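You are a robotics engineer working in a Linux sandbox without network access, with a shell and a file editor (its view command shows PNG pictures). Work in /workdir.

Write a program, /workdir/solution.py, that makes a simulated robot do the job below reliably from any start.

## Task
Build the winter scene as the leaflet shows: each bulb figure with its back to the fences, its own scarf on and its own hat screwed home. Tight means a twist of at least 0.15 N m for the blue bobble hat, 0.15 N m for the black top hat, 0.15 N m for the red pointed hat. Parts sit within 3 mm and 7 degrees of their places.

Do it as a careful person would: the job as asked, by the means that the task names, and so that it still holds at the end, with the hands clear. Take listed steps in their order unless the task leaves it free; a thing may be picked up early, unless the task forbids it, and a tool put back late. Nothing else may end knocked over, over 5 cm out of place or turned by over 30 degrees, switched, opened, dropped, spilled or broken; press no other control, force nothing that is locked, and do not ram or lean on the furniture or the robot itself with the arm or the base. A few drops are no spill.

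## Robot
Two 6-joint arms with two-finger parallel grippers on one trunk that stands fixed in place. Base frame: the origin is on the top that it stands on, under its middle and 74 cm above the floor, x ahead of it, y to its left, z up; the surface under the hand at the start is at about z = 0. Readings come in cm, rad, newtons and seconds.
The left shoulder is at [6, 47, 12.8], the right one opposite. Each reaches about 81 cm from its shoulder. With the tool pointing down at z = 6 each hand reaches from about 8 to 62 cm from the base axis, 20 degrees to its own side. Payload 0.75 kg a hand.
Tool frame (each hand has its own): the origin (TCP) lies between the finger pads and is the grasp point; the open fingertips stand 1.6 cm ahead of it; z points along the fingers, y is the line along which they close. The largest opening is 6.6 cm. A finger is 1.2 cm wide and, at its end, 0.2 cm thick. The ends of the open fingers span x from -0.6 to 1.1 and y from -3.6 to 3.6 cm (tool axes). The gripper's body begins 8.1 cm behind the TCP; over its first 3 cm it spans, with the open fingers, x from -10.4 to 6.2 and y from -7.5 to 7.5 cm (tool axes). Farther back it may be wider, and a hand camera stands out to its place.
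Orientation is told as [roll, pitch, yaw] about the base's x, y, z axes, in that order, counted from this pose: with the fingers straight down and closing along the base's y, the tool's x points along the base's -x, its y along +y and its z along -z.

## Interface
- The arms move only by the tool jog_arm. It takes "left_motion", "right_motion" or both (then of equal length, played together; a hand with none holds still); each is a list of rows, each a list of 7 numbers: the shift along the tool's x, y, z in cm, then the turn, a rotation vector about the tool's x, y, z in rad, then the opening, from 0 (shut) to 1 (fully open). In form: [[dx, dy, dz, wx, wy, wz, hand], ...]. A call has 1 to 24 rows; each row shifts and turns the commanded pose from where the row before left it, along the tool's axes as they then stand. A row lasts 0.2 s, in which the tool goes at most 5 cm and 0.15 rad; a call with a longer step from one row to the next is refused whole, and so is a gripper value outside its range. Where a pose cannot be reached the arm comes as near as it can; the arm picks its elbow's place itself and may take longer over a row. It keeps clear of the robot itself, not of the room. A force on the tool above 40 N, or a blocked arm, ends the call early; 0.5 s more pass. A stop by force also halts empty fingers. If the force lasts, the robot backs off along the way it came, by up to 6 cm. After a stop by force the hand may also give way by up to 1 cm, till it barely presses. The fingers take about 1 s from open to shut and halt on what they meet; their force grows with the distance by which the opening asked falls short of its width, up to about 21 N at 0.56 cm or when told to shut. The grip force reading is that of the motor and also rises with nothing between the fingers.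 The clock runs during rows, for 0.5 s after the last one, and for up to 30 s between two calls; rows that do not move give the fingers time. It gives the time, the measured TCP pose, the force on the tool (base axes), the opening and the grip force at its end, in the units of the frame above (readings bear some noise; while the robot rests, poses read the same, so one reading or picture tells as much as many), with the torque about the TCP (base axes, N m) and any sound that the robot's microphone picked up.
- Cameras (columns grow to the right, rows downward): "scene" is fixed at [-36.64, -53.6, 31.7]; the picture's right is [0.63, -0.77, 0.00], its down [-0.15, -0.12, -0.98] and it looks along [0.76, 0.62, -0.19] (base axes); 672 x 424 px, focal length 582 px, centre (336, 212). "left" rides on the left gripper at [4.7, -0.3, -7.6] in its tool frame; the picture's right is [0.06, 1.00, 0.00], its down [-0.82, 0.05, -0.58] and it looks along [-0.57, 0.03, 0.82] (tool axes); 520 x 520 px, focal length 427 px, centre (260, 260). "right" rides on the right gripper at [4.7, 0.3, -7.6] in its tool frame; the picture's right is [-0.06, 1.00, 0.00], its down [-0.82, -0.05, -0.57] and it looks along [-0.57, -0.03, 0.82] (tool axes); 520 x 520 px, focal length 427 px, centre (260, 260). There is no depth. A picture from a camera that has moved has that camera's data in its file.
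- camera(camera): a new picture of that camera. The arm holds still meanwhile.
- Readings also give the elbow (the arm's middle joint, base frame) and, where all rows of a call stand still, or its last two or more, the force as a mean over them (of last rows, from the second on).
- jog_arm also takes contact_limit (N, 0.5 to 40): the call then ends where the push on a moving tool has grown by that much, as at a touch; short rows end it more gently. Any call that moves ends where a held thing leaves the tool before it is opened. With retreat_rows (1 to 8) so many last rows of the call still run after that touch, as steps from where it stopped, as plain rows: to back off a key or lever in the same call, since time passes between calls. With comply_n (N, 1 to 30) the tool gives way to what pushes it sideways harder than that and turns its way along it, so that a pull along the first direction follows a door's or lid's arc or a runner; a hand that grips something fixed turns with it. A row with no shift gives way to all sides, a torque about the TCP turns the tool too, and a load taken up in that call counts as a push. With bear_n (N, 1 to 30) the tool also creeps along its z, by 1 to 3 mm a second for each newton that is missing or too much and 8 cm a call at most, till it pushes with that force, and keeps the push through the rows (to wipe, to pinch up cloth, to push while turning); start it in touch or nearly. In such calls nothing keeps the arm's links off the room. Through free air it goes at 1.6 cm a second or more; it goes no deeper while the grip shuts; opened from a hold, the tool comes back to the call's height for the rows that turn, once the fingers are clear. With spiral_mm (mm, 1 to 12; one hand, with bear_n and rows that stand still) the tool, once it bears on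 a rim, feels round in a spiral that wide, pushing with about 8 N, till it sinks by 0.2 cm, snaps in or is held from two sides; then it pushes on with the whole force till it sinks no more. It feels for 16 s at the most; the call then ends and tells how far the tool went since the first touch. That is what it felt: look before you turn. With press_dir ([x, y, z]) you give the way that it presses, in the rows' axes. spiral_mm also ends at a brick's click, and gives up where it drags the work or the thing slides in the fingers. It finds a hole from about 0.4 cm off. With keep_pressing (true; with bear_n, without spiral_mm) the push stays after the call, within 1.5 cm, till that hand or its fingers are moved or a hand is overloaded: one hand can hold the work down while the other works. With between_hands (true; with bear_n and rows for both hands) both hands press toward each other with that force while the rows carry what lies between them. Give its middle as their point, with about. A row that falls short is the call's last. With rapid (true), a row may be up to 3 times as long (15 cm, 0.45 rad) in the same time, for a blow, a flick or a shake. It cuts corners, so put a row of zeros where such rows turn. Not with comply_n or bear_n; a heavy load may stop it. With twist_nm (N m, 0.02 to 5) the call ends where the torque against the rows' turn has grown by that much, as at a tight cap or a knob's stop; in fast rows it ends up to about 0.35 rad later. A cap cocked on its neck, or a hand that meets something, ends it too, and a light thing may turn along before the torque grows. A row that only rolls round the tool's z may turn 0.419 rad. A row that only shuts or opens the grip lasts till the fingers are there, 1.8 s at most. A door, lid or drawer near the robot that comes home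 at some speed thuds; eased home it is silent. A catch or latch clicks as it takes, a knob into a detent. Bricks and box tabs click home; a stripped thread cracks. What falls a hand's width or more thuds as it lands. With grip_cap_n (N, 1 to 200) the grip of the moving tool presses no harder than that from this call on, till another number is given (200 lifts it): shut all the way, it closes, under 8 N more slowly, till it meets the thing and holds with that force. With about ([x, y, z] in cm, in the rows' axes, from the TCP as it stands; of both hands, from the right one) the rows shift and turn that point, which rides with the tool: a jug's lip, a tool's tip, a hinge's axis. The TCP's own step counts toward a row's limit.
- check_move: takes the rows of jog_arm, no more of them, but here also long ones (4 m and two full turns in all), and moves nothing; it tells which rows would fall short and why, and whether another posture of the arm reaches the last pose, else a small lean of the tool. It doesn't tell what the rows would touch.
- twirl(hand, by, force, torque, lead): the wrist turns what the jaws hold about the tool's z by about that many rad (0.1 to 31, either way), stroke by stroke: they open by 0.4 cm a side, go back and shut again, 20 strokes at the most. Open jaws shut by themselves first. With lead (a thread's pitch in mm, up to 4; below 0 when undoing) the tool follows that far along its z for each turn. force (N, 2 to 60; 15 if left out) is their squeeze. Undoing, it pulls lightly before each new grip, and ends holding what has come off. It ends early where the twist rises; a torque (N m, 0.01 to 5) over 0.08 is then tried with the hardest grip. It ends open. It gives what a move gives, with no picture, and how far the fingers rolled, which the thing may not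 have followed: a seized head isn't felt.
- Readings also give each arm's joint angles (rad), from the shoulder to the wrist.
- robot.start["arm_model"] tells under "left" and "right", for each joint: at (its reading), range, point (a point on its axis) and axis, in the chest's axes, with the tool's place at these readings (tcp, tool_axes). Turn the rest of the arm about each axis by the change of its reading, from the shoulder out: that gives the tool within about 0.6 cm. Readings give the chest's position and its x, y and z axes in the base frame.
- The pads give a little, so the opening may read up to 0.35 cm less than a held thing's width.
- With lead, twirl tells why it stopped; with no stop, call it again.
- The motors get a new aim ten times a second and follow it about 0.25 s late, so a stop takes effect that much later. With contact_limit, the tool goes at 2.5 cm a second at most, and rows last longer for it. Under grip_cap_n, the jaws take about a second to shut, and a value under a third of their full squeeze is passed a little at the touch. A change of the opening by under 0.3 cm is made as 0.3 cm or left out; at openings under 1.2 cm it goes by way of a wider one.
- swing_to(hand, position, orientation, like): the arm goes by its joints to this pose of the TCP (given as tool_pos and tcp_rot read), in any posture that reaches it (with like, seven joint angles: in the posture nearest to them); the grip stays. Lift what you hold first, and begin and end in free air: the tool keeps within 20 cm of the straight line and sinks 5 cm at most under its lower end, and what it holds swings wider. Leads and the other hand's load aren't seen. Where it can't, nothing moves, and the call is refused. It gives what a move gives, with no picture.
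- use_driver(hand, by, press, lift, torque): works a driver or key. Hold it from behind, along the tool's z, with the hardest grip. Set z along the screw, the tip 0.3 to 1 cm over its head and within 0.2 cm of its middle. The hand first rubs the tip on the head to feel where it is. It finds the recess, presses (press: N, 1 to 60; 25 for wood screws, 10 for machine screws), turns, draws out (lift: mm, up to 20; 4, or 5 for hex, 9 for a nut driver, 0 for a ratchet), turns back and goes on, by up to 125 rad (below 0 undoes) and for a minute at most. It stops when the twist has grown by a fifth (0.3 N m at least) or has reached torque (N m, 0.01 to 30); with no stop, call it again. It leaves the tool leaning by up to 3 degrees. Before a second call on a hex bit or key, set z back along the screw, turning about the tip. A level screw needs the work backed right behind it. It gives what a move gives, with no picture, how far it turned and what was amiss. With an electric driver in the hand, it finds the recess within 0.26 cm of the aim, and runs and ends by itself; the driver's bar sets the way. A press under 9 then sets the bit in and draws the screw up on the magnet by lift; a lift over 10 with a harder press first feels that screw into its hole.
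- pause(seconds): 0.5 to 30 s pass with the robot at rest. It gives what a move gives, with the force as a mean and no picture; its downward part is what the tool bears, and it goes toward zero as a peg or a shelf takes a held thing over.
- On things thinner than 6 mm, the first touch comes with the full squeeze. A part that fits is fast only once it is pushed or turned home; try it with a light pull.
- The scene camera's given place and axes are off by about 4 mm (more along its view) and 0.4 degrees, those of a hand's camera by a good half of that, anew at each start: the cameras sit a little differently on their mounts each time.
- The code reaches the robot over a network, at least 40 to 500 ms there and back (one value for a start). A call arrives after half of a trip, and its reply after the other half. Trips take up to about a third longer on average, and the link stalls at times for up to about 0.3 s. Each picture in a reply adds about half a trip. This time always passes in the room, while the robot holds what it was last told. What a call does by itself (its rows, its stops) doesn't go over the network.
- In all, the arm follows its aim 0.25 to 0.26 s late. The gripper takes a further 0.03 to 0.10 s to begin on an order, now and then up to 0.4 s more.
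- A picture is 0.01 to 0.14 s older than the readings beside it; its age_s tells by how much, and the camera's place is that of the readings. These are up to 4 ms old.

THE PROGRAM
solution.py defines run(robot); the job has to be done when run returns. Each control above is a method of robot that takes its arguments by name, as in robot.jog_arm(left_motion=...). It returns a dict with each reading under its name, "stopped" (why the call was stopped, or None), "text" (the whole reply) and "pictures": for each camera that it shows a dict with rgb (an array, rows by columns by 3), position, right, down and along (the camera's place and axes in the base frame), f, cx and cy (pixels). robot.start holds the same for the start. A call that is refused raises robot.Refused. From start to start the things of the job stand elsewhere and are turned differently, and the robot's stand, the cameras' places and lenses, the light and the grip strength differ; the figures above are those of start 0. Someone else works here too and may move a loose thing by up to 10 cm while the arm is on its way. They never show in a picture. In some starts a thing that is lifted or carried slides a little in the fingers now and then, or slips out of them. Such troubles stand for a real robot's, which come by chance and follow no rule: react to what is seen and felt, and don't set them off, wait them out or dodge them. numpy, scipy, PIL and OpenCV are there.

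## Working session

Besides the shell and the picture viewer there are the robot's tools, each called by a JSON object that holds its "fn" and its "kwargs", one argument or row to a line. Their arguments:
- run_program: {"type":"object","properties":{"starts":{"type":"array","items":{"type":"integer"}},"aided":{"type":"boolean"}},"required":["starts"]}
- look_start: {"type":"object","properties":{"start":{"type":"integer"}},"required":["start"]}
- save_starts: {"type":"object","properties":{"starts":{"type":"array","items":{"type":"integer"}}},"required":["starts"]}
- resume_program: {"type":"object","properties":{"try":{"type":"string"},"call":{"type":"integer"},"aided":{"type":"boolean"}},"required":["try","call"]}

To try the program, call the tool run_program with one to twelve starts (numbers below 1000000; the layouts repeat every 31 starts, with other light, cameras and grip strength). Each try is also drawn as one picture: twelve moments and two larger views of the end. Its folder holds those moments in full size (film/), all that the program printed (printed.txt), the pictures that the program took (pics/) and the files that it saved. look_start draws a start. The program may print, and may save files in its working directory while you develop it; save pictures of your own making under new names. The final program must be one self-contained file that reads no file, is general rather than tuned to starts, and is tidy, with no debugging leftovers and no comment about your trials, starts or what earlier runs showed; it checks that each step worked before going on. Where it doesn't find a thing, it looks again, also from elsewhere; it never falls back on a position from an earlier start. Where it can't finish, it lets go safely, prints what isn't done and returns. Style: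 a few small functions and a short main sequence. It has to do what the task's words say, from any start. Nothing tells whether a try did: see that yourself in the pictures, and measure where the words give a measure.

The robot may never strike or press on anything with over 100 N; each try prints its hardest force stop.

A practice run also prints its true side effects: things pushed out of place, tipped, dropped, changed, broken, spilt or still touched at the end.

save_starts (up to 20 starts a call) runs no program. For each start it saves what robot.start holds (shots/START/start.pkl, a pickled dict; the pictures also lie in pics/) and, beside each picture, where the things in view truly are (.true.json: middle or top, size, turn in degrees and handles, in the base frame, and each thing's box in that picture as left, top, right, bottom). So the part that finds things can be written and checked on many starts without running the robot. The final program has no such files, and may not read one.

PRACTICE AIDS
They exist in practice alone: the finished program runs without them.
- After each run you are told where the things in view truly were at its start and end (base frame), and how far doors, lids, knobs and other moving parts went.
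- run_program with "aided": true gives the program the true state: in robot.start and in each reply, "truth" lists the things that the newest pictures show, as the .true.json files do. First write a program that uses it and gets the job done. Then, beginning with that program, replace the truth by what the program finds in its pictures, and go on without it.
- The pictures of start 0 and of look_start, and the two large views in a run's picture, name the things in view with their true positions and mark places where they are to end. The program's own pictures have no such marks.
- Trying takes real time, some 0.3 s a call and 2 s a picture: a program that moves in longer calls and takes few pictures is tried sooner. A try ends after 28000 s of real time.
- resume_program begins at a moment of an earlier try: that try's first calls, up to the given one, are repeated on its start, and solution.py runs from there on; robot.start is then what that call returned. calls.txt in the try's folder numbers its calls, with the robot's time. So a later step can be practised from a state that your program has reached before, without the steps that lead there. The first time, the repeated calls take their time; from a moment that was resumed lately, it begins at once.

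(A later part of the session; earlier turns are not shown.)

{"fn": "run_program", "kwargs": {
  "starts": [34,35,43,39,32,36,38,47],
  "aided": true
}}

```text
start 34: the program ran to its end; ended at 5183 s after 1878 calls; force stops 0; side effects: none; picture: runs/038_start34/film.png
truly, at the start (base frame, cm): pale blue plaque middle [24.1, 12.6, 0.9], turned -7.0 degrees; penguin bulb middle [44.7, 37.3, 6.6], turned -92.0 degrees; yellow scarf ring middle [31.0, -30.3, 2.0], turned 90.0 degrees; snowman bulb middle [44.4, 29.8, 6.6], turned -2.0 degrees; red scarf ring middle [31.0, -14.7, 2.0], turned 90.0 degrees; elf bulb middle [45.0, 44.8, 6.6], turned -92.0 degrees; purple scarf ring middle [31.0, -22.5, 2.0], turned 90.0 degrees; wooden fir tree middle [36.0, 45.7, 5.7], turned 88.0 degrees; craft stick fence middle [29.0, 44.0, 4.0], turned -92.0 degrees; wooden fir tree middle [32.9, 27.2, 5.7], turned -120.0 degrees; craft stick fence middle [28.4, 32.0, 4.0], turned -92.0 degrees; blue bobble hat middle [49.7, -29.8, 3.1], turned 16.0 degrees; black top hat middle [40.1, -29.9, 2.5], turned 3.0 degrees; red pointed hat middle [48.3, -14.0, 2.2], turned 66.0 degrees; hat board middle [37.0, -22.5, 0.8], turned -90.0 degrees; winter scene leaflet middle [63.0, 7.5, 13.3], turned -90.0 degrees
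truly, at the end (base frame, cm): pale blue plaque middle [27.3, 14.8, 0.9], turned -25.0 degrees; penguin bulb middle [18.0, 16.1, 6.5], turned -24.0 degrees; yellow scarf ring middle [18.0, 16.1, 7.4], turned -159.0 degrees; snowman bulb middle [26.1, 12.2, 6.5], turned -26.0 degrees; red scarf ring middle [26.1, 12.2, 7.4], turned 86.0 degrees; elf bulb middle [41.6, 1.1, 2.7], turned 117.0 degrees; purple scarf ring middle [44.4, 2.7, 2.4], turned -45.0 degrees; wooden fir tree middle [18.0, 23.5, 5.6], turned 95.0 degrees; craft stick fence middle [25.2, 21.3, 3.9], turned 155.0 degrees; wooden fir tree middle [40.3, 12.9, 5.6], turned -119.0 degrees; craft stick fence middle [33.7, 17.2, 3.9], turned 155.0 degrees; blue bobble hat middle [18.0, 16.1, 12.4], turned 12.0 degrees; black top hat middle [26.1, 12.2, 11.8], turned 9.0 degrees; red pointed hat middle [47.4, 4.3, 1.7], turned -65.0 degrees; yellow t-shirt middle [43.2, -46.9, 3.1], its own corners (two of the hem, then the upper outer ends) [[44.3, -50.1, 0.9], [45.0, -47.5, 0.1], [51.8, -41.1, 0.1], [33.2, -49.6, 0.2]], the middle of its top edge [41.5, -42.5, 0.2], 21% lying open; figure board middle [37.7, 37.7, 1.2], turned -93.0 degrees

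start 35: the program ran to its end; ended at 964 s after 368 calls; force stops 7, the hardest at 62 N; side effects: none; picture: runs/038_start35/film.png
truly, at the start (base frame, cm): pale blue plaque middle [33.1, 5.4, 0.9], turned -156.0 degrees; penguin bulb middle [43.8, 34.0, 6.6], turned -89.0 degrees; yellow scarf ring middle [31.8, -36.4, 2.0], turned 90.0 degrees; snowman bulb middle [44.0, 26.5, 6.6], turned 1.0 degrees; red scarf ring middle [31.9, -20.8, 2.0], turned 90.0 degrees; elf bulb middle [59.9, 45.0, 2.6], turned -88.0 degrees; purple scarf ring middle [31.8, -28.6, 2.0], turned 90.0 degrees; wooden fir tree middle [36.4, 38.6, 5.7], turned 85.0 degrees; craft stick fence middle [27.7, 39.7, 4.0], turned -89.0 degrees; wooden fir tree middle [36.7, 30.5, 5.7], turned 24.0 degrees; craft stick fence middle [28.0, 27.7, 4.0], turned -89.0 degrees; blue bobble hat middle [44.8, -30.5, 3.1], turned -92.0 degrees; black top hat middle [40.5, -38.5, 2.5], turned 56.0 degrees; red pointed hat middle [42.4, -18.6, 2.2], turned 21.0 degrees; hat board middle [37.8, -28.6, 0.8], turned -90.0 degrees; figure board middle [36.8, 33.8, 1.2], turned -89.0 degrees
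truly, at the end (base frame, cm): pale blue plaque middle [32.9, 5.5, 0.9], turned -155.0 degrees; penguin bulb middle [40.0, 11.8, 6.5], turned -155.0 degrees; yellow scarf ring middle [31.8, -36.4, 2.0], turned 90.0 degrees; snowman bulb middle [31.8, 8.1, 6.5], turned -155.0 degrees; red scarf ring middle [31.9, -20.8, 2.0], turned 90.0 degrees; elf bulb middle [59.9, 45.0, 2.6], turned -88.0 degrees; purple scarf ring middle [31.8, -28.6, 2.0], turned 90.0 degrees; wooden fir tree middle [36.4, 38.6, 5.7], turned 85.0 degrees; wooden fir tree middle [36.7, 30.5, 5.7], turned 24.0 degrees; craft stick fence middle [28.0, 27.7, 4.0], turned -89.0 degrees; blue bobble hat middle [44.8, -30.5, 3.1], turned -92.0 degrees; black top hat middle [40.5, -38.5, 2.5], turned 56.0 degrees; red pointed hat middle [42.4, -18.6, 2.2], turned 21.0 degrees; yellow t-shirt middle [43.2, -51.9, 3.1], its own corners (two of the hem, then the upper outer ends) [[44.3, -55.1, 0.9], [45.0, -52.5, 0.1], [51.8, -46.1, 0.1], [33.2, -54.6, 0.2]], the middle of its top edge [41.5, -47.5, 0.2], 21% lying open; figure board middle [36.8, 33.8, 1.2], turned -89.0 degrees; red tea towel middle [39.2, 58.5, 1.7], its own corners [[39.8, 49.3, 0.8], [22.1, 55.2, 0.9], [58.8, 59.6, 0.1], [38.8, 49.5, 0.1]], 37% lying open

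start 43: the program ran to its end; ended at 5291 s after 2233 calls; force stops 0; side effects: none; picture: runs/038_start43/film.png
truly, at the start (base frame, cm): pale blue plaque middle [34.6, 8.1, 0.9], turned -164.0 degrees; penguin bulb middle [44.0, 37.5, 6.6], turned -90.0 degrees; yellow scarf ring middle [31.0, -30.3, 2.0], turned 90.0 degrees; snowman bulb middle [44.0, 30.0, 6.6], turned 0.0 degrees; red scarf ring middle [31.0, -14.7, 2.0], turned 90.0 degrees; elf bulb middle [44.0, 45.0, 6.6], turned -90.0 degrees; purple scarf ring middle [31.0, -22.5, 2.0], turned 90.0 degrees; wooden fir tree middle [36.6, 33.2, 5.7], turned 118.0 degrees; craft stick fence middle [28.0, 43.5, 4.0], turned -90.0 degrees; wooden fir tree middle [28.2, 17.3, 1.8], turned -93.0 degrees; craft stick fence middle [28.0, 31.5, 4.0], turned -90.0 degrees; blue bobble hat middle [51.4, -29.4, 2.8], turned -7.0 degrees; black top hat middle [41.3, -22.7, 2.5], turned 138.0 degrees; red pointed hat middle [48.4, -15.2, 2.2], turned 14.0 degrees; figure board middle [37.0, 37.5, 1.2], turned -90.0 degrees; hat board middle [37.0, -22.5, 0.8], turned -90.0 degrees
truly, at the end (base frame, cm): pale blue plaque middle [34.6, 8.2, 0.9], turned -165.0 degrees; penguin bulb middle [42.3, 14.0, 6.6], turned -165.0 degrees; yellow scarf ring middle [42.3, 14.1, 7.6], turned 54.0 degrees; snowman bulb middle [34.6, 11.1, 6.6], turned -165.0 degrees; red scarf ring middle [34.9, 11.1, 7.5], turned 77.0 degrees; elf bulb middle [25.9, 9.6, 6.7], turned -165.0 degrees; purple scarf ring middle [26.0, 9.9, 7.7], turned 99.0 degrees; wooden fir tree middle [47.7, 7.6, 5.6], turned 28.0 degrees; craft stick fence middle [31.4, 2.1, 3.9], turned 15.0 degrees; wooden fir tree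 middle [23.6, 1.1, 5.6], turned 128.0 degrees; craft stick fence middle [40.4, 4.6, 3.9], turned 15.0 degrees; blue bobble hat middle [42.1, 14.9, 12.4], turned 175.0 degrees; black top hat middle [35.3, 11.3, 11.8], turned 82.0 degrees; red pointed hat middle [26.8, 11.1, 13.2], turned -158.0 degrees; yellow t-shirt middle [43.1, -46.9, 2.9], its own corners (two of the hem, then the upper outer ends) [[44.3, -50.1, 0.8], [45.0, -47.5, 0.1], [51.8, -41.1, 0.1], [33.2, -49.6, 0.2]], the middle of its top edge [41.5, -42.5, 0.2], 21% lying open; figure board middle [37.0, 37.5, 1.2], turned -90.0 degrees

start 39: the program ran to its end; ended at 3380 s after 1328 calls; force stops 0; side effects: none; picture: runs/038_start39/film.png
truly, at the start (base frame, cm): pale blue plaque middle [28.6, 4.7, 0.9], turned 20.0 degrees; penguin bulb middle [39.1, 37.8, 6.6], turned -86.0 degrees; snowman bulb middle [39.6, 30.3, 6.6], turned 4.0 degrees; red scarf ring middle [25.8, -15.7, 2.0], turned 94.0 degrees; elf bulb middle [38.5, 45.3, 6.6], turned -86.0 degrees; purple scarf ring middle [26.3, -23.5, 2.0], turned 94.0 degrees; wooden fir tree middle [27.2, 45.3, 4.8], turned -151.0 degrees; craft stick fence middle [22.5, 42.6, 4.0], turned -86.0 degrees; wooden fir tree middle [30.7, 29.1, 5.7], turned 94.0 degrees; craft stick fence middle [23.5, 30.6, 4.0], turned -86.0 degrees; blue bobble hat middle [34.6, -21.5, 3.1], turned 40.0 degrees; black top hat middle [42.2, -29.4, 2.5], turned 88.0 degrees; red pointed hat middle [34.0, -33.2, 2.2], turned 172.0 degrees; hat board middle [32.3, -23.0, 0.8], turned -86.0 degrees; winter scene leaflet middle [57.6, 9.0, 13.3], turned -89.0 degrees; figure board middle [32.1, 37.3, 1.2], turned -86.0 degrees
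truly, at the end (base frame, cm): pale blue plaque middle [31.4, 3.5, 0.9], turned 20.0 degrees; penguin bulb middle [23.9, -2.2, 6.5], turned 18.0 degrees; yellow scarf ring middle [23.9, -2.2, 7.4], turned 178.0 degrees; snowman bulb middle [33.1, 1.1, 6.6], turned 20.0 degrees; red scarf ring middle [33.2, 1.1, 7.6], turned -170.0 degrees; elf bulb middle [40.8, 3.9, 6.5], turned 22.0 degrees; purple scarf ring middle [40.8, 3.9, 7.4], turned 34.0 degrees; wooden fir tree middle [27.2, 45.3, 4.8], turned -151.0 degrees; craft stick fence middle [22.5, 42.6, 4.0], turned -86.0 degrees; wooden fir tree middle [30.7, 29.1, 5.7], turned 94.0 degrees; craft stick fence middle [25.2, 6.6, 3.9], turned -160.0 degrees; blue bobble hat middle [23.9, -2.2, 12.4], turned 54.0 degrees; black top hat middle [33.9, 1.3, 11.8], turned 137.0 degrees; red pointed hat middle [40.8, 3.9, 13.2], turned -177.0 degrees; yellow t-shirt middle [38.2, -46.9, 3.1], its own corners (two of the hem, then the upper outer ends) [[39.3, -50.1, 0.9], [40.0, -47.5, 0.1], [46.8, -41.1, 0.1], [28.2, -49.6, 0.2]], the middle of its top edge [36.5, -42.5, 0.2], 21% lying open; figure board middle [32.1, 37.3, 1.2], turned -86.0 degrees

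start 32: the program ran to its end; ended at 4802 s after 1957 calls; force stops 0; side effects: none; picture: runs/038_start32/film.png
truly, at the start (base frame, cm): pale blue plaque middle [24.3, 2.2, 0.9], turned 169.0 degrees; penguin bulb middle [45.2, 33.8, 6.6], turned -91.0 degrees; yellow scarf ring middle [31.6, -35.9, 2.0], turned 90.0 degrees; snowman bulb middle [45.0, 26.3, 6.6], turned -1.0 degrees; red scarf ring middle [31.6, -20.3, 2.0], turned 90.0 degrees; elf bulb middle [50.8, 44.3, 6.6], turned 68.0 degrees; purple scarf ring middle [31.6, -28.1, 2.0], turned 90.0 degrees; wooden fir tree middle [38.1, 34.9, 5.7], turned -143.0 degrees; craft stick fence middle [29.4, 40.1, 4.0], turned -91.0 degrees; wooden fir tree middle [36.0, 26.0, 5.7], turned 89.0 degrees; craft stick fence middle [29.1, 28.1, 4.0], turned -91.0 degrees; blue bobble hat middle [45.9, -27.8, 3.1], turned 4.0 degrees; black top hat middle [46.6, -35.9, 2.5], turned 86.0 degrees; red pointed hat middle [46.5, -14.9, 1.7], turned -51.0 degrees; hat board middle [37.6, -28.1, 0.8], turned -90.0 degrees; figure board middle [38.2, 33.9, 1.2], turned -91.0 degrees
truly, at the end (base frame, cm): pale blue plaque middle [28.1, 3.1, 0.9], turned 169.0 degrees; penguin bulb middle [38.3, 3.9, 6.6], turned 169.0 degrees; yellow scarf ring middle [38.4, 3.9, 7.5], turned 76.0 degrees; snowman bulb middle [28.3, 4.9, 6.6], turned 169.0 degrees; red scarf ring middle [28.2, 4.7, 7.6], turned 102.0 degrees; elf bulb middle [19.9, 8.1, 6.6], turned 169.0 degrees; purple scarf ring middle [20.0, 8.1, 7.5], turned 134.0 degrees; wooden fir tree middle [39.5, -3.3, 5.6], turned 65.0 degrees; craft stick fence middle [31.8, -2.8, 3.9], turned -11.0 degrees; wooden fir tree middle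 [15.1, 1.5, 5.6], turned 163.0 degrees; craft stick fence middle [22.5, -1.0, 3.9], turned -11.0 degrees; blue bobble hat middle [39.2, 3.7, 12.4], turned -13.0 degrees; black top hat middle [28.0, 4.0, 11.8], turned 60.0 degrees; red pointed hat middle [20.1, 8.8, 13.2], turned -178.0 degrees; yellow t-shirt middle [43.2, -51.9, 3.1], its own corners (two of the hem, then the upper outer ends) [[44.3, -55.1, 0.9], [45.0, -52.5, 0.1], [51.8, -46.1, 0.1], [33.2, -54.6, 0.2]], the middle of its top edge [41.5, -47.5, 0.2], 21% lying open; figure board middle [38.3, 34.0, 1.2], turned -92.0 degrees

start 36: the program ran to its end; ended at 5471 s after 2170 calls; force stops 0; side effects: none; picture: runs/038_start36/film.png
truly, at the start (base frame, cm): pale blue plaque middle [31.0, 2.9, 0.9], turned -172.0 degrees; penguin bulb middle [44.0, 32.5, 6.6], turned -90.0 degrees; yellow scarf ring middle [31.0, -35.3, 2.0], turned 90.0 degrees; snowman bulb middle [48.3, 24.4, 6.6], turned -165.0 degrees; red scarf ring middle [31.0, -19.7, 2.0], turned 90.0 degrees; elf bulb middle [44.0, 40.0, 6.6], turned -90.0 degrees; purple scarf ring middle [31.0, -27.5, 2.0], turned 90.0 degrees; wooden fir tree middle [35.0, 40.5, 5.7], turned 90.0 degrees; craft stick fence middle [28.0, 38.5, 4.0], turned -90.0 degrees; wooden fir tree middle [40.2, 22.0, 5.7], turned -105.0 degrees; craft stick fence middle [28.0, 26.5, 4.0], turned -90.0 degrees; blue bobble hat middle [50.5, -16.4, 2.8], turned -88.0 degrees; black top hat middle [49.8, -31.4, 2.5], turned -116.0 degrees; red pointed hat middle [41.1, -21.1, 2.2], turned 112.0 degrees; hat board middle [37.0, -27.5, 0.8], turned -90.0 degrees; figure board middle [37.0, 32.5, 1.2], turned -90.0 degrees
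truly, at the end (base frame, cm): pale blue plaque middle [30.9, 3.0, 0.9], turned -172.0 degrees; penguin bulb middle [38.6, 6.9, 6.6], turned -172.0 degrees; yellow scarf ring middle [38.4, 6.8, 7.5], turned 67.0 degrees; snowman bulb middle [30.6, 4.9, 6.6], turned -172.0 degrees; red scarf ring middle [30.6, 4.7, 7.6], turned 75.0 degrees; elf bulb middle [21.6, 3.7, 6.6], turned -172.0 degrees; purple scarf ring middle [21.7, 3.5, 7.6], turned 1.0 degrees; wooden fir tree middle [43.8, 0.8, 5.6], turned -58.0 degrees; craft stick fence middle [27.0, -2.6, 3.9], turned 8.0 degrees; wooden fir tree middle [19.0, -2.6, 5.6], turned 146.0 degrees; craft stick fence middle [36.2, -1.3, 3.9], turned 8.0 degrees; blue bobble hat middle [37.7, 6.7, 12.4], turned -7.0 degrees; black top hat middle [30.7, 4.0, 11.8], turned -85.0 degrees; red pointed hat middle [21.7, 2.6, 13.2], turned 177.0 degrees; yellow t-shirt middle [43.2, -51.9, 3.1], its own corners (two of the hem, then the upper outer ends) [[44.3, -55.1, 0.9], [45.0, -52.5, 0.1], [51.8, -46.1, 0.1], [33.2, -54.6, 0.2]], the middle of its top edge [41.5, -47.5, 0.2], 21% lying open; red tea towel middle [39.2, 58.5, 1.7], its own corners [[39.8, 49.3, 0.8], [22.1, 55.2, 0.9], [58.8, 59.6, 0.1], [38.8, 49.5, 0.1]], 37% lying open

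start 38: the program ran to its end; ended at 3767 s after 1615 calls; force stops 0; side effects: none; picture: runs/038_start38/film.png
truly, at the start (base frame, cm): pale blue plaque middle [37.6, 7.6, 0.9], turned -94.0 degrees; penguin bulb middle [44.0, 38.3, 6.6], turned -86.0 degrees; yellow scarf ring middle [31.0, -30.3, 2.0], turned 90.0 degrees; snowman bulb middle [44.6, 30.8, 6.6], turned 4.0 degrees; red scarf ring middle [31.0, -14.7, 2.0], turned 90.0 degrees; elf bulb middle [43.5, 45.8, 6.6], turned -86.0 degrees; purple scarf ring middle [31.0, -22.5, 2.0], turned 90.0 degrees; wooden fir tree middle [34.5, 45.6, 5.7], turned 94.0 degrees; craft stick fence middle [27.6, 43.0, 4.0], turned -86.0 degrees; wooden fir tree middle [37.3, 30.9, 5.7], turned 71.0 degrees; craft stick fence middle [28.6, 31.1, 4.0], turned -86.0 degrees; blue bobble hat middle [51.1, -22.5, 2.9], turned 78.0 degrees; black top hat middle [47.2, -31.1, 2.5], turned 137.0 degrees; red pointed hat middle [44.1, -14.6, 2.2], turned -24.0 degrees; hat board middle [37.0, -22.5, 0.8], turned -90.0 degrees; figure board middle [37.1, 37.7, 1.2], turned -86.0 degrees
truly, at the end (base frame, cm): pale blue plaque middle [37.5, 7.8, 0.9], turned -94.0 degrees; penguin bulb middle [35.3, 16.0, 6.6], turned -94.0 degrees; yellow scarf ring middle [35.2, 15.8, 7.6], turned 163.0 degrees; snowman bulb middle [34.7, 8.0, 6.5], turned -96.0 degrees; red scarf ring middle [34.7, 8.0, 7.4], turned 80.0 degrees; elf bulb middle [34.1, -1.0, 6.5], turned -96.0 degrees; purple scarf ring middle [34.1, -1.0, 7.4], turned -112.0 degrees; wooden fir tree middle [42.5, 20.0, 5.6], turned 21.0 degrees; craft stick fence middle [42.2, 2.6, 3.9], turned 86.0 degrees; wooden fir tree middle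 [40.6, -5.0, 5.6], turned -68.0 degrees; craft stick fence middle [42.9, 12.1, 3.9], turned 85.0 degrees; blue bobble hat middle [35.1, 14.9, 12.4], turned 156.0 degrees; black top hat middle [34.7, 8.0, 11.8], turned -166.0 degrees; red pointed hat middle [34.1, -1.0, 13.2], turned -160.0 degrees; yellow t-shirt middle [43.2, -46.9, 3.1], its own corners (two of the hem, then the upper outer ends) [[44.3, -50.1, 0.9], [45.0, -47.5, 0.1], [51.8, -41.1, 0.1], [33.2, -49.6, 0.2]], the middle of its top edge [41.5, -42.5, 0.2], 21% lying open; figure board middle [36.8, 37.9, 1.2], turned -84.0 degrees

start 47: the program ran to its end; ended at 5203 s after 1940 calls; force stops 0; side effects: none; picture: runs/038_start47/film.png
truly, at the start (base frame, cm): pale blue plaque middle [29.6, -3.6, 0.9], turned -147.0 degrees; penguin bulb middle [44.3, 28.5, 6.6], turned -91.0 degrees; yellow scarf ring middle [31.4, -40.0, 2.0], turned 91.0 degrees; snowman bulb middle [44.2, 21.0, 6.6], turned -1.0 degrees; red scarf ring middle [31.2, -24.4, 2.0], turned 91.0 degrees; elf bulb middle [44.5, 36.0, 6.6], turned -91.0 degrees; purple scarf ring middle [31.3, -32.2, 2.0], turned 91.0 degrees; wooden fir tree middle [37.3, 34.9, 5.7], turned 106.0 degrees; craft stick fence middle [28.5, 34.9, 4.0], turned -91.0 degrees; wooden fir tree middle [36.9, 26.0, 5.7], turned -151.0 degrees; craft stick fence middle [28.2, 22.9, 4.0], turned -91.0 degrees; blue bobble hat middle [48.7, -31.5, 3.1], turned 156.0 degrees; black top hat middle [41.6, -36.4, 2.5], turned -163.0 degrees; red pointed hat middle [39.3, -26.4, 2.2], turned 19.0 degrees; hat board middle [37.3, -32.2, 0.8], turned -89.0 degrees; figure board middle [37.3, 28.7, 1.2], turned -91.0 degrees
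truly, at the end (base frame, cm): pale blue plaque middle [31.8, -4.4, 0.9], turned -149.0 degrees; penguin bulb middle [38.1, 2.7, 6.5], turned -148.0 degrees; yellow scarf ring middle [38.1, 2.7, 7.4], turned 61.0 degrees; snowman bulb middle [30.4, -2.1, 6.5], turned -150.0 degrees; red scarf ring middle [30.4, -2.1, 7.4], turned 14.0 degrees; elf bulb middle [22.8, -7.8, 6.8], turned -150.0 degrees; purple scarf ring middle [22.8, -8.2, 7.7], turned 18.0 degrees; wooden fir tree middle [37.3, 34.9, 5.7], turned 106.0 degrees; craft stick fence middle [38.5, -6.2, 3.9], turned 31.0 degrees; wooden fir tree middle [36.9, 26.0, 5.7], turned -151.0 degrees; craft stick fence middle [28.2, 22.9, 4.0], turned -91.0 degrees; blue bobble hat middle [38.1, 2.7, 12.4], turned 170.0 degrees; black top hat middle [30.4, -2.1, 11.8], turned 114.0 degrees; red pointed hat middle [22.9, -9.3, 13.3], turned -176.0 degrees; red tea towel middle [39.1, 53.6, 1.7], its own corners [[39.8, 44.3, 0.8], [22.1, 50.2, 0.9], [58.7, 54.6, 0.1], [38.8, 44.5, 0.1]], 37% lying open; yellow t-shirt middle [43.2, -56.9, 3.1], its own corners (two of the hem, then the upper outer ends) [[44.3, -60.1, 0.9], [45.0, -57.5, 0.1], [51.8, -51.1, 0.1], [33.2, -59.6, 0.2]], the middle of its top edge [41.5, -52.5, 0.2], 21% lying open
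```

```bash
cd /workdir; for s in 32 34 35 36 38 39 43 47; do echo "#### $s"; grep -h "turned\|Trying\|Stopped\|VERDICT\|MOVED" runs/038_start$s/out.txt | cut -c1-150 | awk '{k=substr($0,7,40); if(c[k]++<2)print}' | head -22; done | head -150
```

```text
#### 32
  258  !!MOVED pale blue plaque [24.3, 2.2, 0.9] 169.0 0 -> [28.1, 3.0, 0.9] 169.0 0
 1106   turned 1.29 of 1.92 -> 12.7 left True [' w3.31 tq0.15', ' 17 (left hand): the torque grew by the amount asked; the commanded pose is  w3.35 tq
 1121   turned 0.27 of 0.45 -> 13.0 left True [' 17 (left hand): the torque grew by the amount asked; the commanded pose is  w3.35 tq-0.13', ' 18 (lef
 1330   turned 1.13 of 1.92 -> 12.6 left True [' w3.31 tq0.14', ' 15 (left hand): the torque grew by the amount asked; the commanded pose is  w3.43 tq
 1341   turned 0.15 of 0.45 -> 12.7 left True [' 15 (left hand): the torque grew by the amount asked; the commanded pose is  w3.43 tq-0.07', ' 10 (lef
 1552   turned 0.78 of 1.92 -> 12.2 left True [' w3.39 tq0.15', ' 11 (left hand): the torque grew by the amount asked; the commanded pose is  w3.35 tq
 1567   turned 0.39 of 0.45 -> 12.6 left True [' 11 (left hand): the torque grew by the amount asked; the commanded pose is  w3.35 tq-0.13', ' 24 (lef
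 1828   !!MOVED craft stick fence [22.5, -1.0, 3.9] -11.0 0 -> [31.8, -2.8, 3.9] -11.0 0
 1828   !!MOVED craft stick fence [31.8, -2.8, 3.9] -11.0 0 -> [22.5, -1.0, 3.9] -11.0 0
 1833   !!MOVED craft stick fence [22.5, -1.0, 3.9] -11.0 0 -> [31.8, -2.8, 3.9] -11.0 0
 1833   !!MOVED craft stick fence [31.8, -2.8, 3.9] -11.0 0 -> [22.5, -1.0, 3.9] -11.0 0
 2079   !!MOVED wooden fir tree [15.1, 1.5, 5.6] 163.0 0 -> [39.5, -3.3, 5.6] 65.0 0
 2079   !!MOVED wooden fir tree [39.5, -3.3, 5.6] 65.0 0 -> [15.1, 1.5, 5.6] 163.0 0
 2084   !!MOVED wooden fir tree [15.1, 1.5, 5.6] 163.0 0 -> [39.5, -3.3, 5.6] 65.0 0
 2084   !!MOVED wooden fir tree [39.5, -3.3, 5.6] 65.0 0 -> [15.1, 1.5, 5.6] 163.0 0
Trying again: the fingers have missed the penguin.
 2145   !!MOVED yellow scarf ring [37.5, 4.1, 7.4] 73.0 2 -> [38.5, 3.8, 7.6] 76.0 11
 2145   !!MOVED blue bobble hat [37.5, 4.1, 12.4] -15.0 0 -> [39.3, 3.7, 12.4] -13.0 10
Trying again: the left arm was stopped on its way.
Trying again: the fingers have missed the snowman.
Trying again: the penguin is not found.
Trying again: the penguin is not found.
#### 34
  276  !!MOVED pale blue plaque [24.1, 12.6, 0.9] -7.0 0 -> [27.3, 14.8, 0.9] -25.0 0
Trying again: the purple scarf is not found.
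 1537   turned 1.17 of 1.92 -> 12.6 left True [' w3.35 tq0.11', ' 16 (left hand): the torque grew by the amount asked; the commanded pose is  w3.35 tq
 1552   turned 0.30 of 0.45 -> 12.9 left True [' 16 (left hand): the torque grew by the amount asked; the commanded pose is  w3.35 tq-0.04', ' 19 (lef
 1774   turned 0.90 of 1.92 -> 12.4 left True [' w3.31 tq0.08', ' 12 (left hand): the torque grew by the amount asked; the commanded pose is  w3.35 tq
 1786   turned 0.15 of 0.45 -> 12.5 left True [' 12 (left hand): the torque grew by the amount asked; the commanded pose is  w3.35 tq-0.09', ' 10 (lef
 1996   turned 0.79 of 1.92 -> 12.2 left True [' w3.35 tq0.13', ' 11 (left hand): the torque grew by the amount asked; the commanded pose is  w3.35 tq
 2010   turned 0.29 of 0.45 -> 12.5 left True [' 11 (left hand): the torque grew by the amount asked; the commanded pose is  w3.35 tq-0.12', ' 17 (lef
 2293   !!MOVED craft stick fence [33.7, 17.2, 3.9] 155.0 0 -> [25.2, 21.3, 3.9] 155.0 0
 2293   !!MOVED craft stick fence [25.2, 21.3, 3.9] 155.0 0 -> [33.7, 17.2, 3.9] 155.0 0
 2302   !!MOVED craft stick fence [33.7, 17.2, 3.9] 155.0 0 -> [25.2, 21.3, 3.9] 155.0 0
 2302   !!MOVED craft stick fence [25.2, 21.3, 3.9] 155.0 0 -> [33.7, 17.2, 3.9] 155.0 0
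 2534   !!MOVED wooden fir tree [40.4, 13.0, 5.6] -119.0 0 -> [18.0, 23.5, 5.6] 94.0 4
 2534   !!MOVED wooden fir tree [18.0, 23.5, 5.6] 94.0 4 -> [40.4, 13.0, 5.6] -119.0 0
 2540   !!MOVED wooden fir tree [40.4, 13.0, 5.6] -119.0 0 -> [18.0, 23.5, 5.6] 94.0 4
 2540   !!MOVED wooden fir tree [18.0, 23.5, 5.6] 94.0 4 -> [40.4, 13.0, 5.6] -119.0 0
Trying again: the fingers have missed the snowman.
Trying again: the fingers have missed the snowman.
Trying again: the penguin is no longer where it was.
Trying again: the fingers have missed the penguin.
 3455   !!MOVED red scarf ring [26.1, 12.1, 7.4] 86.0 3 -> [26.1, 10.9, 7.6] 87.0 16
 3455   !!MOVED black top hat [26.1, 12.2, 11.8] 9.0 0 -> [26.1, 10.1, 11.9] 9.0 12
#### 35
Trying again: the fingers have missed the elf.
Trying again: the fingers have missed the elf.
  964  VERDICT ['elf 54.75 t104 y67', 'yellow scarf 49.21 t0 y0', 'red scarf 29.34 t0 y0', 'purple scarf 34.28 t0 y0', 'bobble hat 43.62 t0 y0', 'top 
#### 36
  951   turned 1.20 of 1.92 -> 12.6 left True [' w3.37 tq0.11', ' 16 (left hand): the torque grew by the amount asked; the commanded pose is  w3.37 tq
  965   turned 0.30 of 0.45 -> 12.9 left True [' 16 (left hand): the torque grew by the amount asked; the commanded pose is  w3.37 tq-0.09', ' 19 (lef
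 1172   turned 1.23 of 1.92 -> 12.7 left True [' w3.37 tq0.14', ' 17 (left hand): the torque grew by the amount asked; the commanded pose is  w3.37 tq
 1185   turned 0.21 of 0.45 -> 12.9 left True [' 17 (left hand): the torque grew by the amount asked; the commanded pose is  w3.37 tq-0.04', ' 14 (lef
 1389   turned 0.85 of 1.92 -> 12.3 left True [' w3.37 tq0.14', ' 12 (left hand): the torque grew by the amount asked; the commanded pose is  w3.37 tq
 1405   turned 0.43 of 0.45 -> 12.7 left False [' 12 (left hand): the torque grew by the amount asked; the commanded pose is  w3.37 tq-0.12', ' w3.35 
 1412   turned 0.04 of 1.92 -> 12.7 left True [' w3.35 tq0.40', ' 3 (left hand): the torque grew by the amount asked; the commanded pose is n w3.49 tq
 1420   turned 0.02 of 0.45 -> 12.8 left True [' 3 (left hand): the torque grew by the amount asked; the commanded pose is n w3.49 tq-0.11', ' 4 (left
 1654   !!MOVED craft stick fence [36.3, -1.4, 3.9] 8.0 0 -> [27.1, -2.8, 3.9] 8.0 0
 1654   !!MOVED craft stick fence [27.1, -2.8, 3.9] 8.0 0 -> [36.3, -1.4, 3.9] 8.0 0
 1659   !!MOVED craft stick fence [36.3, -1.4, 3.9] 8.0 0 -> [27.1, -2.8, 3.9] 8.0 0
 1659   !!MOVED craft stick fence [27.1, -2.8, 3.9] 8.0 0 -> [36.3, -1.4, 3.9] 8.0 0
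 1848   !!MOVED craft stick fence [27.0, -2.7, 3.9] 8.0 0 -> [36.3, -1.4, 3.9] 8.0 0
 1857   !!MOVED craft stick fence [27.0, -2.7, 3.9] 8.0 0 -> [36.3, -1.4, 3.9] 8.0 0
 1886   !!MOVED craft stick fence [27.0, -2.6, 3.9] 8.0 0 -> [36.2, -1.3, 3.9] 8.0 0
 1894   !!MOVED craft stick fence [36.2, -1.3, 3.9] 8.0 0 -> [27.0, -2.6, 3.9] 8.0 0
 1894   !!MOVED craft stick fence [27.0, -2.6, 3.9] 8.0 0 -> [36.2, -1.3, 3.9] 8.0 0
 1894   !!MOVED craft stick fence [36.2, -1.3, 3.9] 8.0 0 -> [27.0, -2.6, 3.9] 8.0 0
Trying again: the fingers have missed the elf.
Trying again: the fingers have missed the penguin.
 2197   !!MOVED yellow scarf ring [39.4, 7.0, 7.4] 65.0 2 -> [38.4, 6.8, 7.6] 67.0 13
 2197   !!MOVED blue bobble hat [39.5, 7.0, 12.4] -9.0 0 -> [37.6, 6.6, 12.4] -7.0 10
#### 38
 1199   turned 1.03 of 1.92 -> 12.5 left True [' w3.40 tq0.09', ' 14 (left hand): the torque grew by the amount asked; the commanded pose is  w3.33 tq
 1210   turned 0.20 of 0.45 -> 12.7 left True [' 14 (left hand): the torque grew by the amount asked; the commanded pose is  w3.33 tq-0.07', ' 13 (lef
Trying again: the fingers have missed the top hat.
 1546   turned 0.72 of 1.92 -> 12.2 right True [' w3.33 tq0.08', ' 10 (right hand): the torque grew by the amount asked; the commanded pose is w3.33 t
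 1562   turned 0.41 of 0.45 -> 12.6 right True [' 10 (right hand): the torque grew by the amount asked; the commanded pose is w3.33 tq-0.09', ' 24 (ri
 1764   turned 0.89 of 1.92 -> 12.3 left True [' w3.33 tq0.14', ' 12 (left hand): the torque grew by the amount asked; the commanded pose is  w3.33 tq
 1780   turned 0.42 of 0.45 -> 12.7 left True [' 12 (left hand): the torque grew by the amount asked; the commanded pose is  w3.33 tq-0.04', ' 24 (lef
 2052   !!MOVED wooden fir tree [34.4, 45.5, 5.7] 94.0 0 -> [34.1, 45.7, 5.7] 96.0 0
Trying again: the left arm does not bring the right fence over its place.
 2171   !!MOVED craft stick fence [42.9, 12.1, 3.9] 85.0 0 -> [24.0, 8.9, 3.2] -44.0 0
 2171   !!MOVED craft stick fence [24.0, 8.9, 3.2] -44.0 0 -> [42.9, 12.1, 3.9] 85.0 0
 2176   !!MOVED craft stick fence [42.9, 12.1, 3.9] 85.0 0 -> [24.0, 8.9, 3.2] -44.0 0
 2176   !!MOVED craft stick fence [24.0, 8.9, 3.2] -44.0 0 -> [42.9, 12.1, 3.9] 85.0 0
Trying again: the fingers have missed the penguin.
 2539   !!MOVED craft stick fence [42.2, 2.6, 3.9] 86.0 0 -> [42.9, 12.1, 3.9] 85.0 0
 2545   !!MOVED craft stick fence [42.2, 2.6, 3.9] 86.0 0 -> [42.9, 12.1, 3.9] 85.0 0
 2775   !!MOVED wooden fir tree [40.6, -5.0, 5.6] -68.0 0 -> [42.5, 20.0, 5.6] 21.0 0
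 2775   !!MOVED wooden fir tree [42.5, 20.0, 5.6] 21.0 0 -> [40.6, -5.0, 5.6] -68.0 0
 2783   !!MOVED wooden fir tree [40.6, -5.0, 5.6] -68.0 0 -> [42.5, 20.0, 5.6] 21.0 0
 2783   !!MOVED wooden fir tree [42.5, 20.0, 5.6] 21.0 0 -> [40.6, -5.0, 5.6] -68.0 0
Trying again: the fingers have missed the penguin.
Trying again: the snowman is not found.
#### 39
  262  !!MOVED pale blue plaque [28.6, 4.7, 0.9] 20.0 0 -> [31.4, 3.5, 0.9] 20.0 0
 1078   turned 0.95 of 1.92 -> 12.4 right True [' w3.31 tq0.18', ' 13 (right hand): the torque grew by the amount asked; the commanded pose is w3.35 t
 1091   turned 0.28 of 0.45 -> 12.7 right True [' 13 (right hand): the torque grew by the amount asked; the commanded pose is w3.35 tq-0.11', ' 18 (ri
 1286   turned 1.12 of 1.92 -> 12.6 left True [' w3.46 tq0.15', ' 15 (left hand): the torque grew by the amount asked; the commanded pose is  w3.42 tq
 1298   turned 0.16 of 0.45 -> 12.7 left True [' 15 (left hand): the torque grew by the amount asked; the commanded pose is  w3.42 tq-0.12', ' 11 (lef
 1506   turned 1.14 of 1.92 -> 12.6 left True [' w3.31 tq0.10', ' 15 (left hand): the torque grew by the amount asked; the commanded pose is  w3.35 tq
 1518   turned 0.19 of 0.45 -> 12.8 left True [' 15 (left hand): the torque grew by the amount asked; the commanded pose is  w3.35 tq-0.07', ' 12 (lef
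Trying again: the right fence is no longer where it was.
Trying again: the fingers have missed the snowman.
 1775   !!MOVED red scarf ring [32.3, 0.8, 7.4] -169.0 0 -> [33.2, 1.1, 7.6] -170.0 8
 1775   !!MOVED black top hat [32.3, 0.8, 11.8] 136.0 0 -> [33.9, 1.4, 11.8] 137.0 9
Trying again: the snowman is not found.
Trying again: the fingers have missed the elf.
Trying again: the fingers have missed the elf.
Trying again: the snowman is not found.
Trying again: the fingers have missed the snowman.
 2938   !!MOVED black top hat [33.6, 1.2, 11.8] 138.0 8 -> [33.9, 1.4, 11.8] 137.0 9
Trying again: the elf is no longer where it was.
 3380  VERDICT ['snowman 0.79 t9 y0', 'red scarf 0.90 t8 y0', 'top hat 1.60 t9 y0', 'right fence 9.47 t0 y0', 'left tree 28.92 t0 y0', 'right tree 20.
#### 43
Trying again: the right arm does not bring the bobble hat over its place.
 1121   turned 0.97 of 1.92 -> 12.4 left True [' w3.34 tq0.11', ' 13 (left hand): the torque grew by the amount asked; the commanded pose is  w3.34 tq
 1134   turned 0.29 of 0.45 -> 12.7 left True [' 13 (left hand): the torque grew by the amount asked; the commanded pose is  w3.34 tq-0.03', ' 19 (lef
 1325   turned 1.07 of 1.92 -> 12.5 left True [' w3.33 tq0.16', ' 15 (left hand): the torque grew by the amount asked; the commanded pose is  w3.34 tq
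 1337   turned 0.29 of 0.45 -> 12.8 left True [' 15 (left hand): the torque grew by the amount asked; the commanded pose is  w3.34 tq-0.09', ' 18 (lef
 1536   turned 0.78 of 1.92 -> 12.2 left True [' w3.31 tq0.15', ' 11 (left hand): the torque grew by the amount asked; the commanded pose is  w3.33 tq
 1551   turned 0.36 of 0.45 -> 12.6 left True [' 11 (left hand): the torque grew by the amount asked; the commanded pose is  w3.33 tq-0.08', ' 22 (lef
 1760   !!MOVED craft stick fence [40.4, 4.6, 3.9] 15.0 0 -> [31.4, 2.1, 3.9] 15.0 0
 1760   !!MOVED craft stick fence [31.4, 2.1, 3.9] 15.0 0 -> [40.4, 4.6, 3.9] 15.0 0
 1767   !!MOVED craft stick fence [40.4, 4.6, 3.9] 15.0 0 -> [31.4, 2.1, 3.9] 15.0 0
 1767   !!MOVED craft stick fence [31.4, 2.1, 3.9] 15.0 0 -> [40.4, 4.6, 3.9] 15.0 0
 2064   !!MOVED wooden fir tree [23.6, 1.1, 5.6] 128.0 0 -> [47.7, 7.6, 5.6] 28.0 0
 2064   !!MOVED wooden fir tree [47.7, 7.6, 5.6] 28.0 0 -> [23.6, 1.1, 5.6] 128.0 0
 2070   !!MOVED wooden fir tree [23.6, 1.1, 5.6] 128.0 0 -> [47.7, 7.6, 5.6] 28.0 0
 2070   !!MOVED wooden fir tree [47.7, 7.6, 5.6] 28.0 0 -> [23.6, 1.1, 5.6] 128.0 0
Trying again: the fingers have missed the penguin.
 2286   !!MOVED red pointed hat [25.2, 8.5, 13.2] -160.0 0 -> [24.6, 8.4, 13.2] -159.0 3
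Trying again: the elf is no longer where it was.
 2300   !!MOVED red pointed hat [24.6, 8.4, 13.2] -159.0 3 -> [25.2, 8.5, 13.2] -159.0 0
Trying again: the fingers have missed the snowman.
 2377   !!MOVED red scarf ring [33.9, 10.8, 7.4] 76.0 4 -> [35.0, 11.7, 7.6] 78.0 17
 2377   !!MOVED black top hat [33.9, 10.9, 11.8] 74.0 0 -> [35.5, 12.2, 11.9] 82.0 12
#### 47
  336  !!MOVED pale blue plaque [29.6, -3.6, 0.9] -147.0 0 -> [31.7, -4.5, 0.9] -148.0 0
 1268   turned 0.99 of 1.92 -> 12.4 left True [' w3.48 tq0.11', ' 14 (left hand): the torque grew by the amount asked; the commanded pose is  w3.48 tq
 1281   turned 0.22 of 0.45 -> 12.7 left True [' 14 (left hand): the torque grew by the amount asked; the commanded pose is  w3.48 tq-0.06', ' 14 (lef
 1534   turned 1.07 of 1.92 -> 12.5 right True [' w3.32 tq0.12', ' 15 (right hand): the torque grew by the amount asked; the commanded pose is w3.36 t
 1546   turned 0.21 of 0.45 -> 12.7 right True [' 15 (right hand): the torque grew by the amount asked; the commanded pose is w3.36 tq-0.08', ' 15 (ri
 1774   turned 1.14 of 1.92 -> 12.6 right True [' w3.34 tq0.15', ' 15 (right hand): the torque grew by the amount asked; the commanded pose is w3.34 t
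 1789   turned 0.30 of 0.45 -> 12.9 right True [' 15 (right hand): the torque grew by the amount asked; the commanded pose is w3.34 tq-0.14', ' 19 (ri
Trying again: the right fence is no longer where it was.
Trying again: the fingers have missed the penguin.
 2107   !!MOVED yellow scarf ring [38.1, 2.6, 7.4] 58.0 1 -> [38.2, 3.9, 7.7] 61.0 12
```

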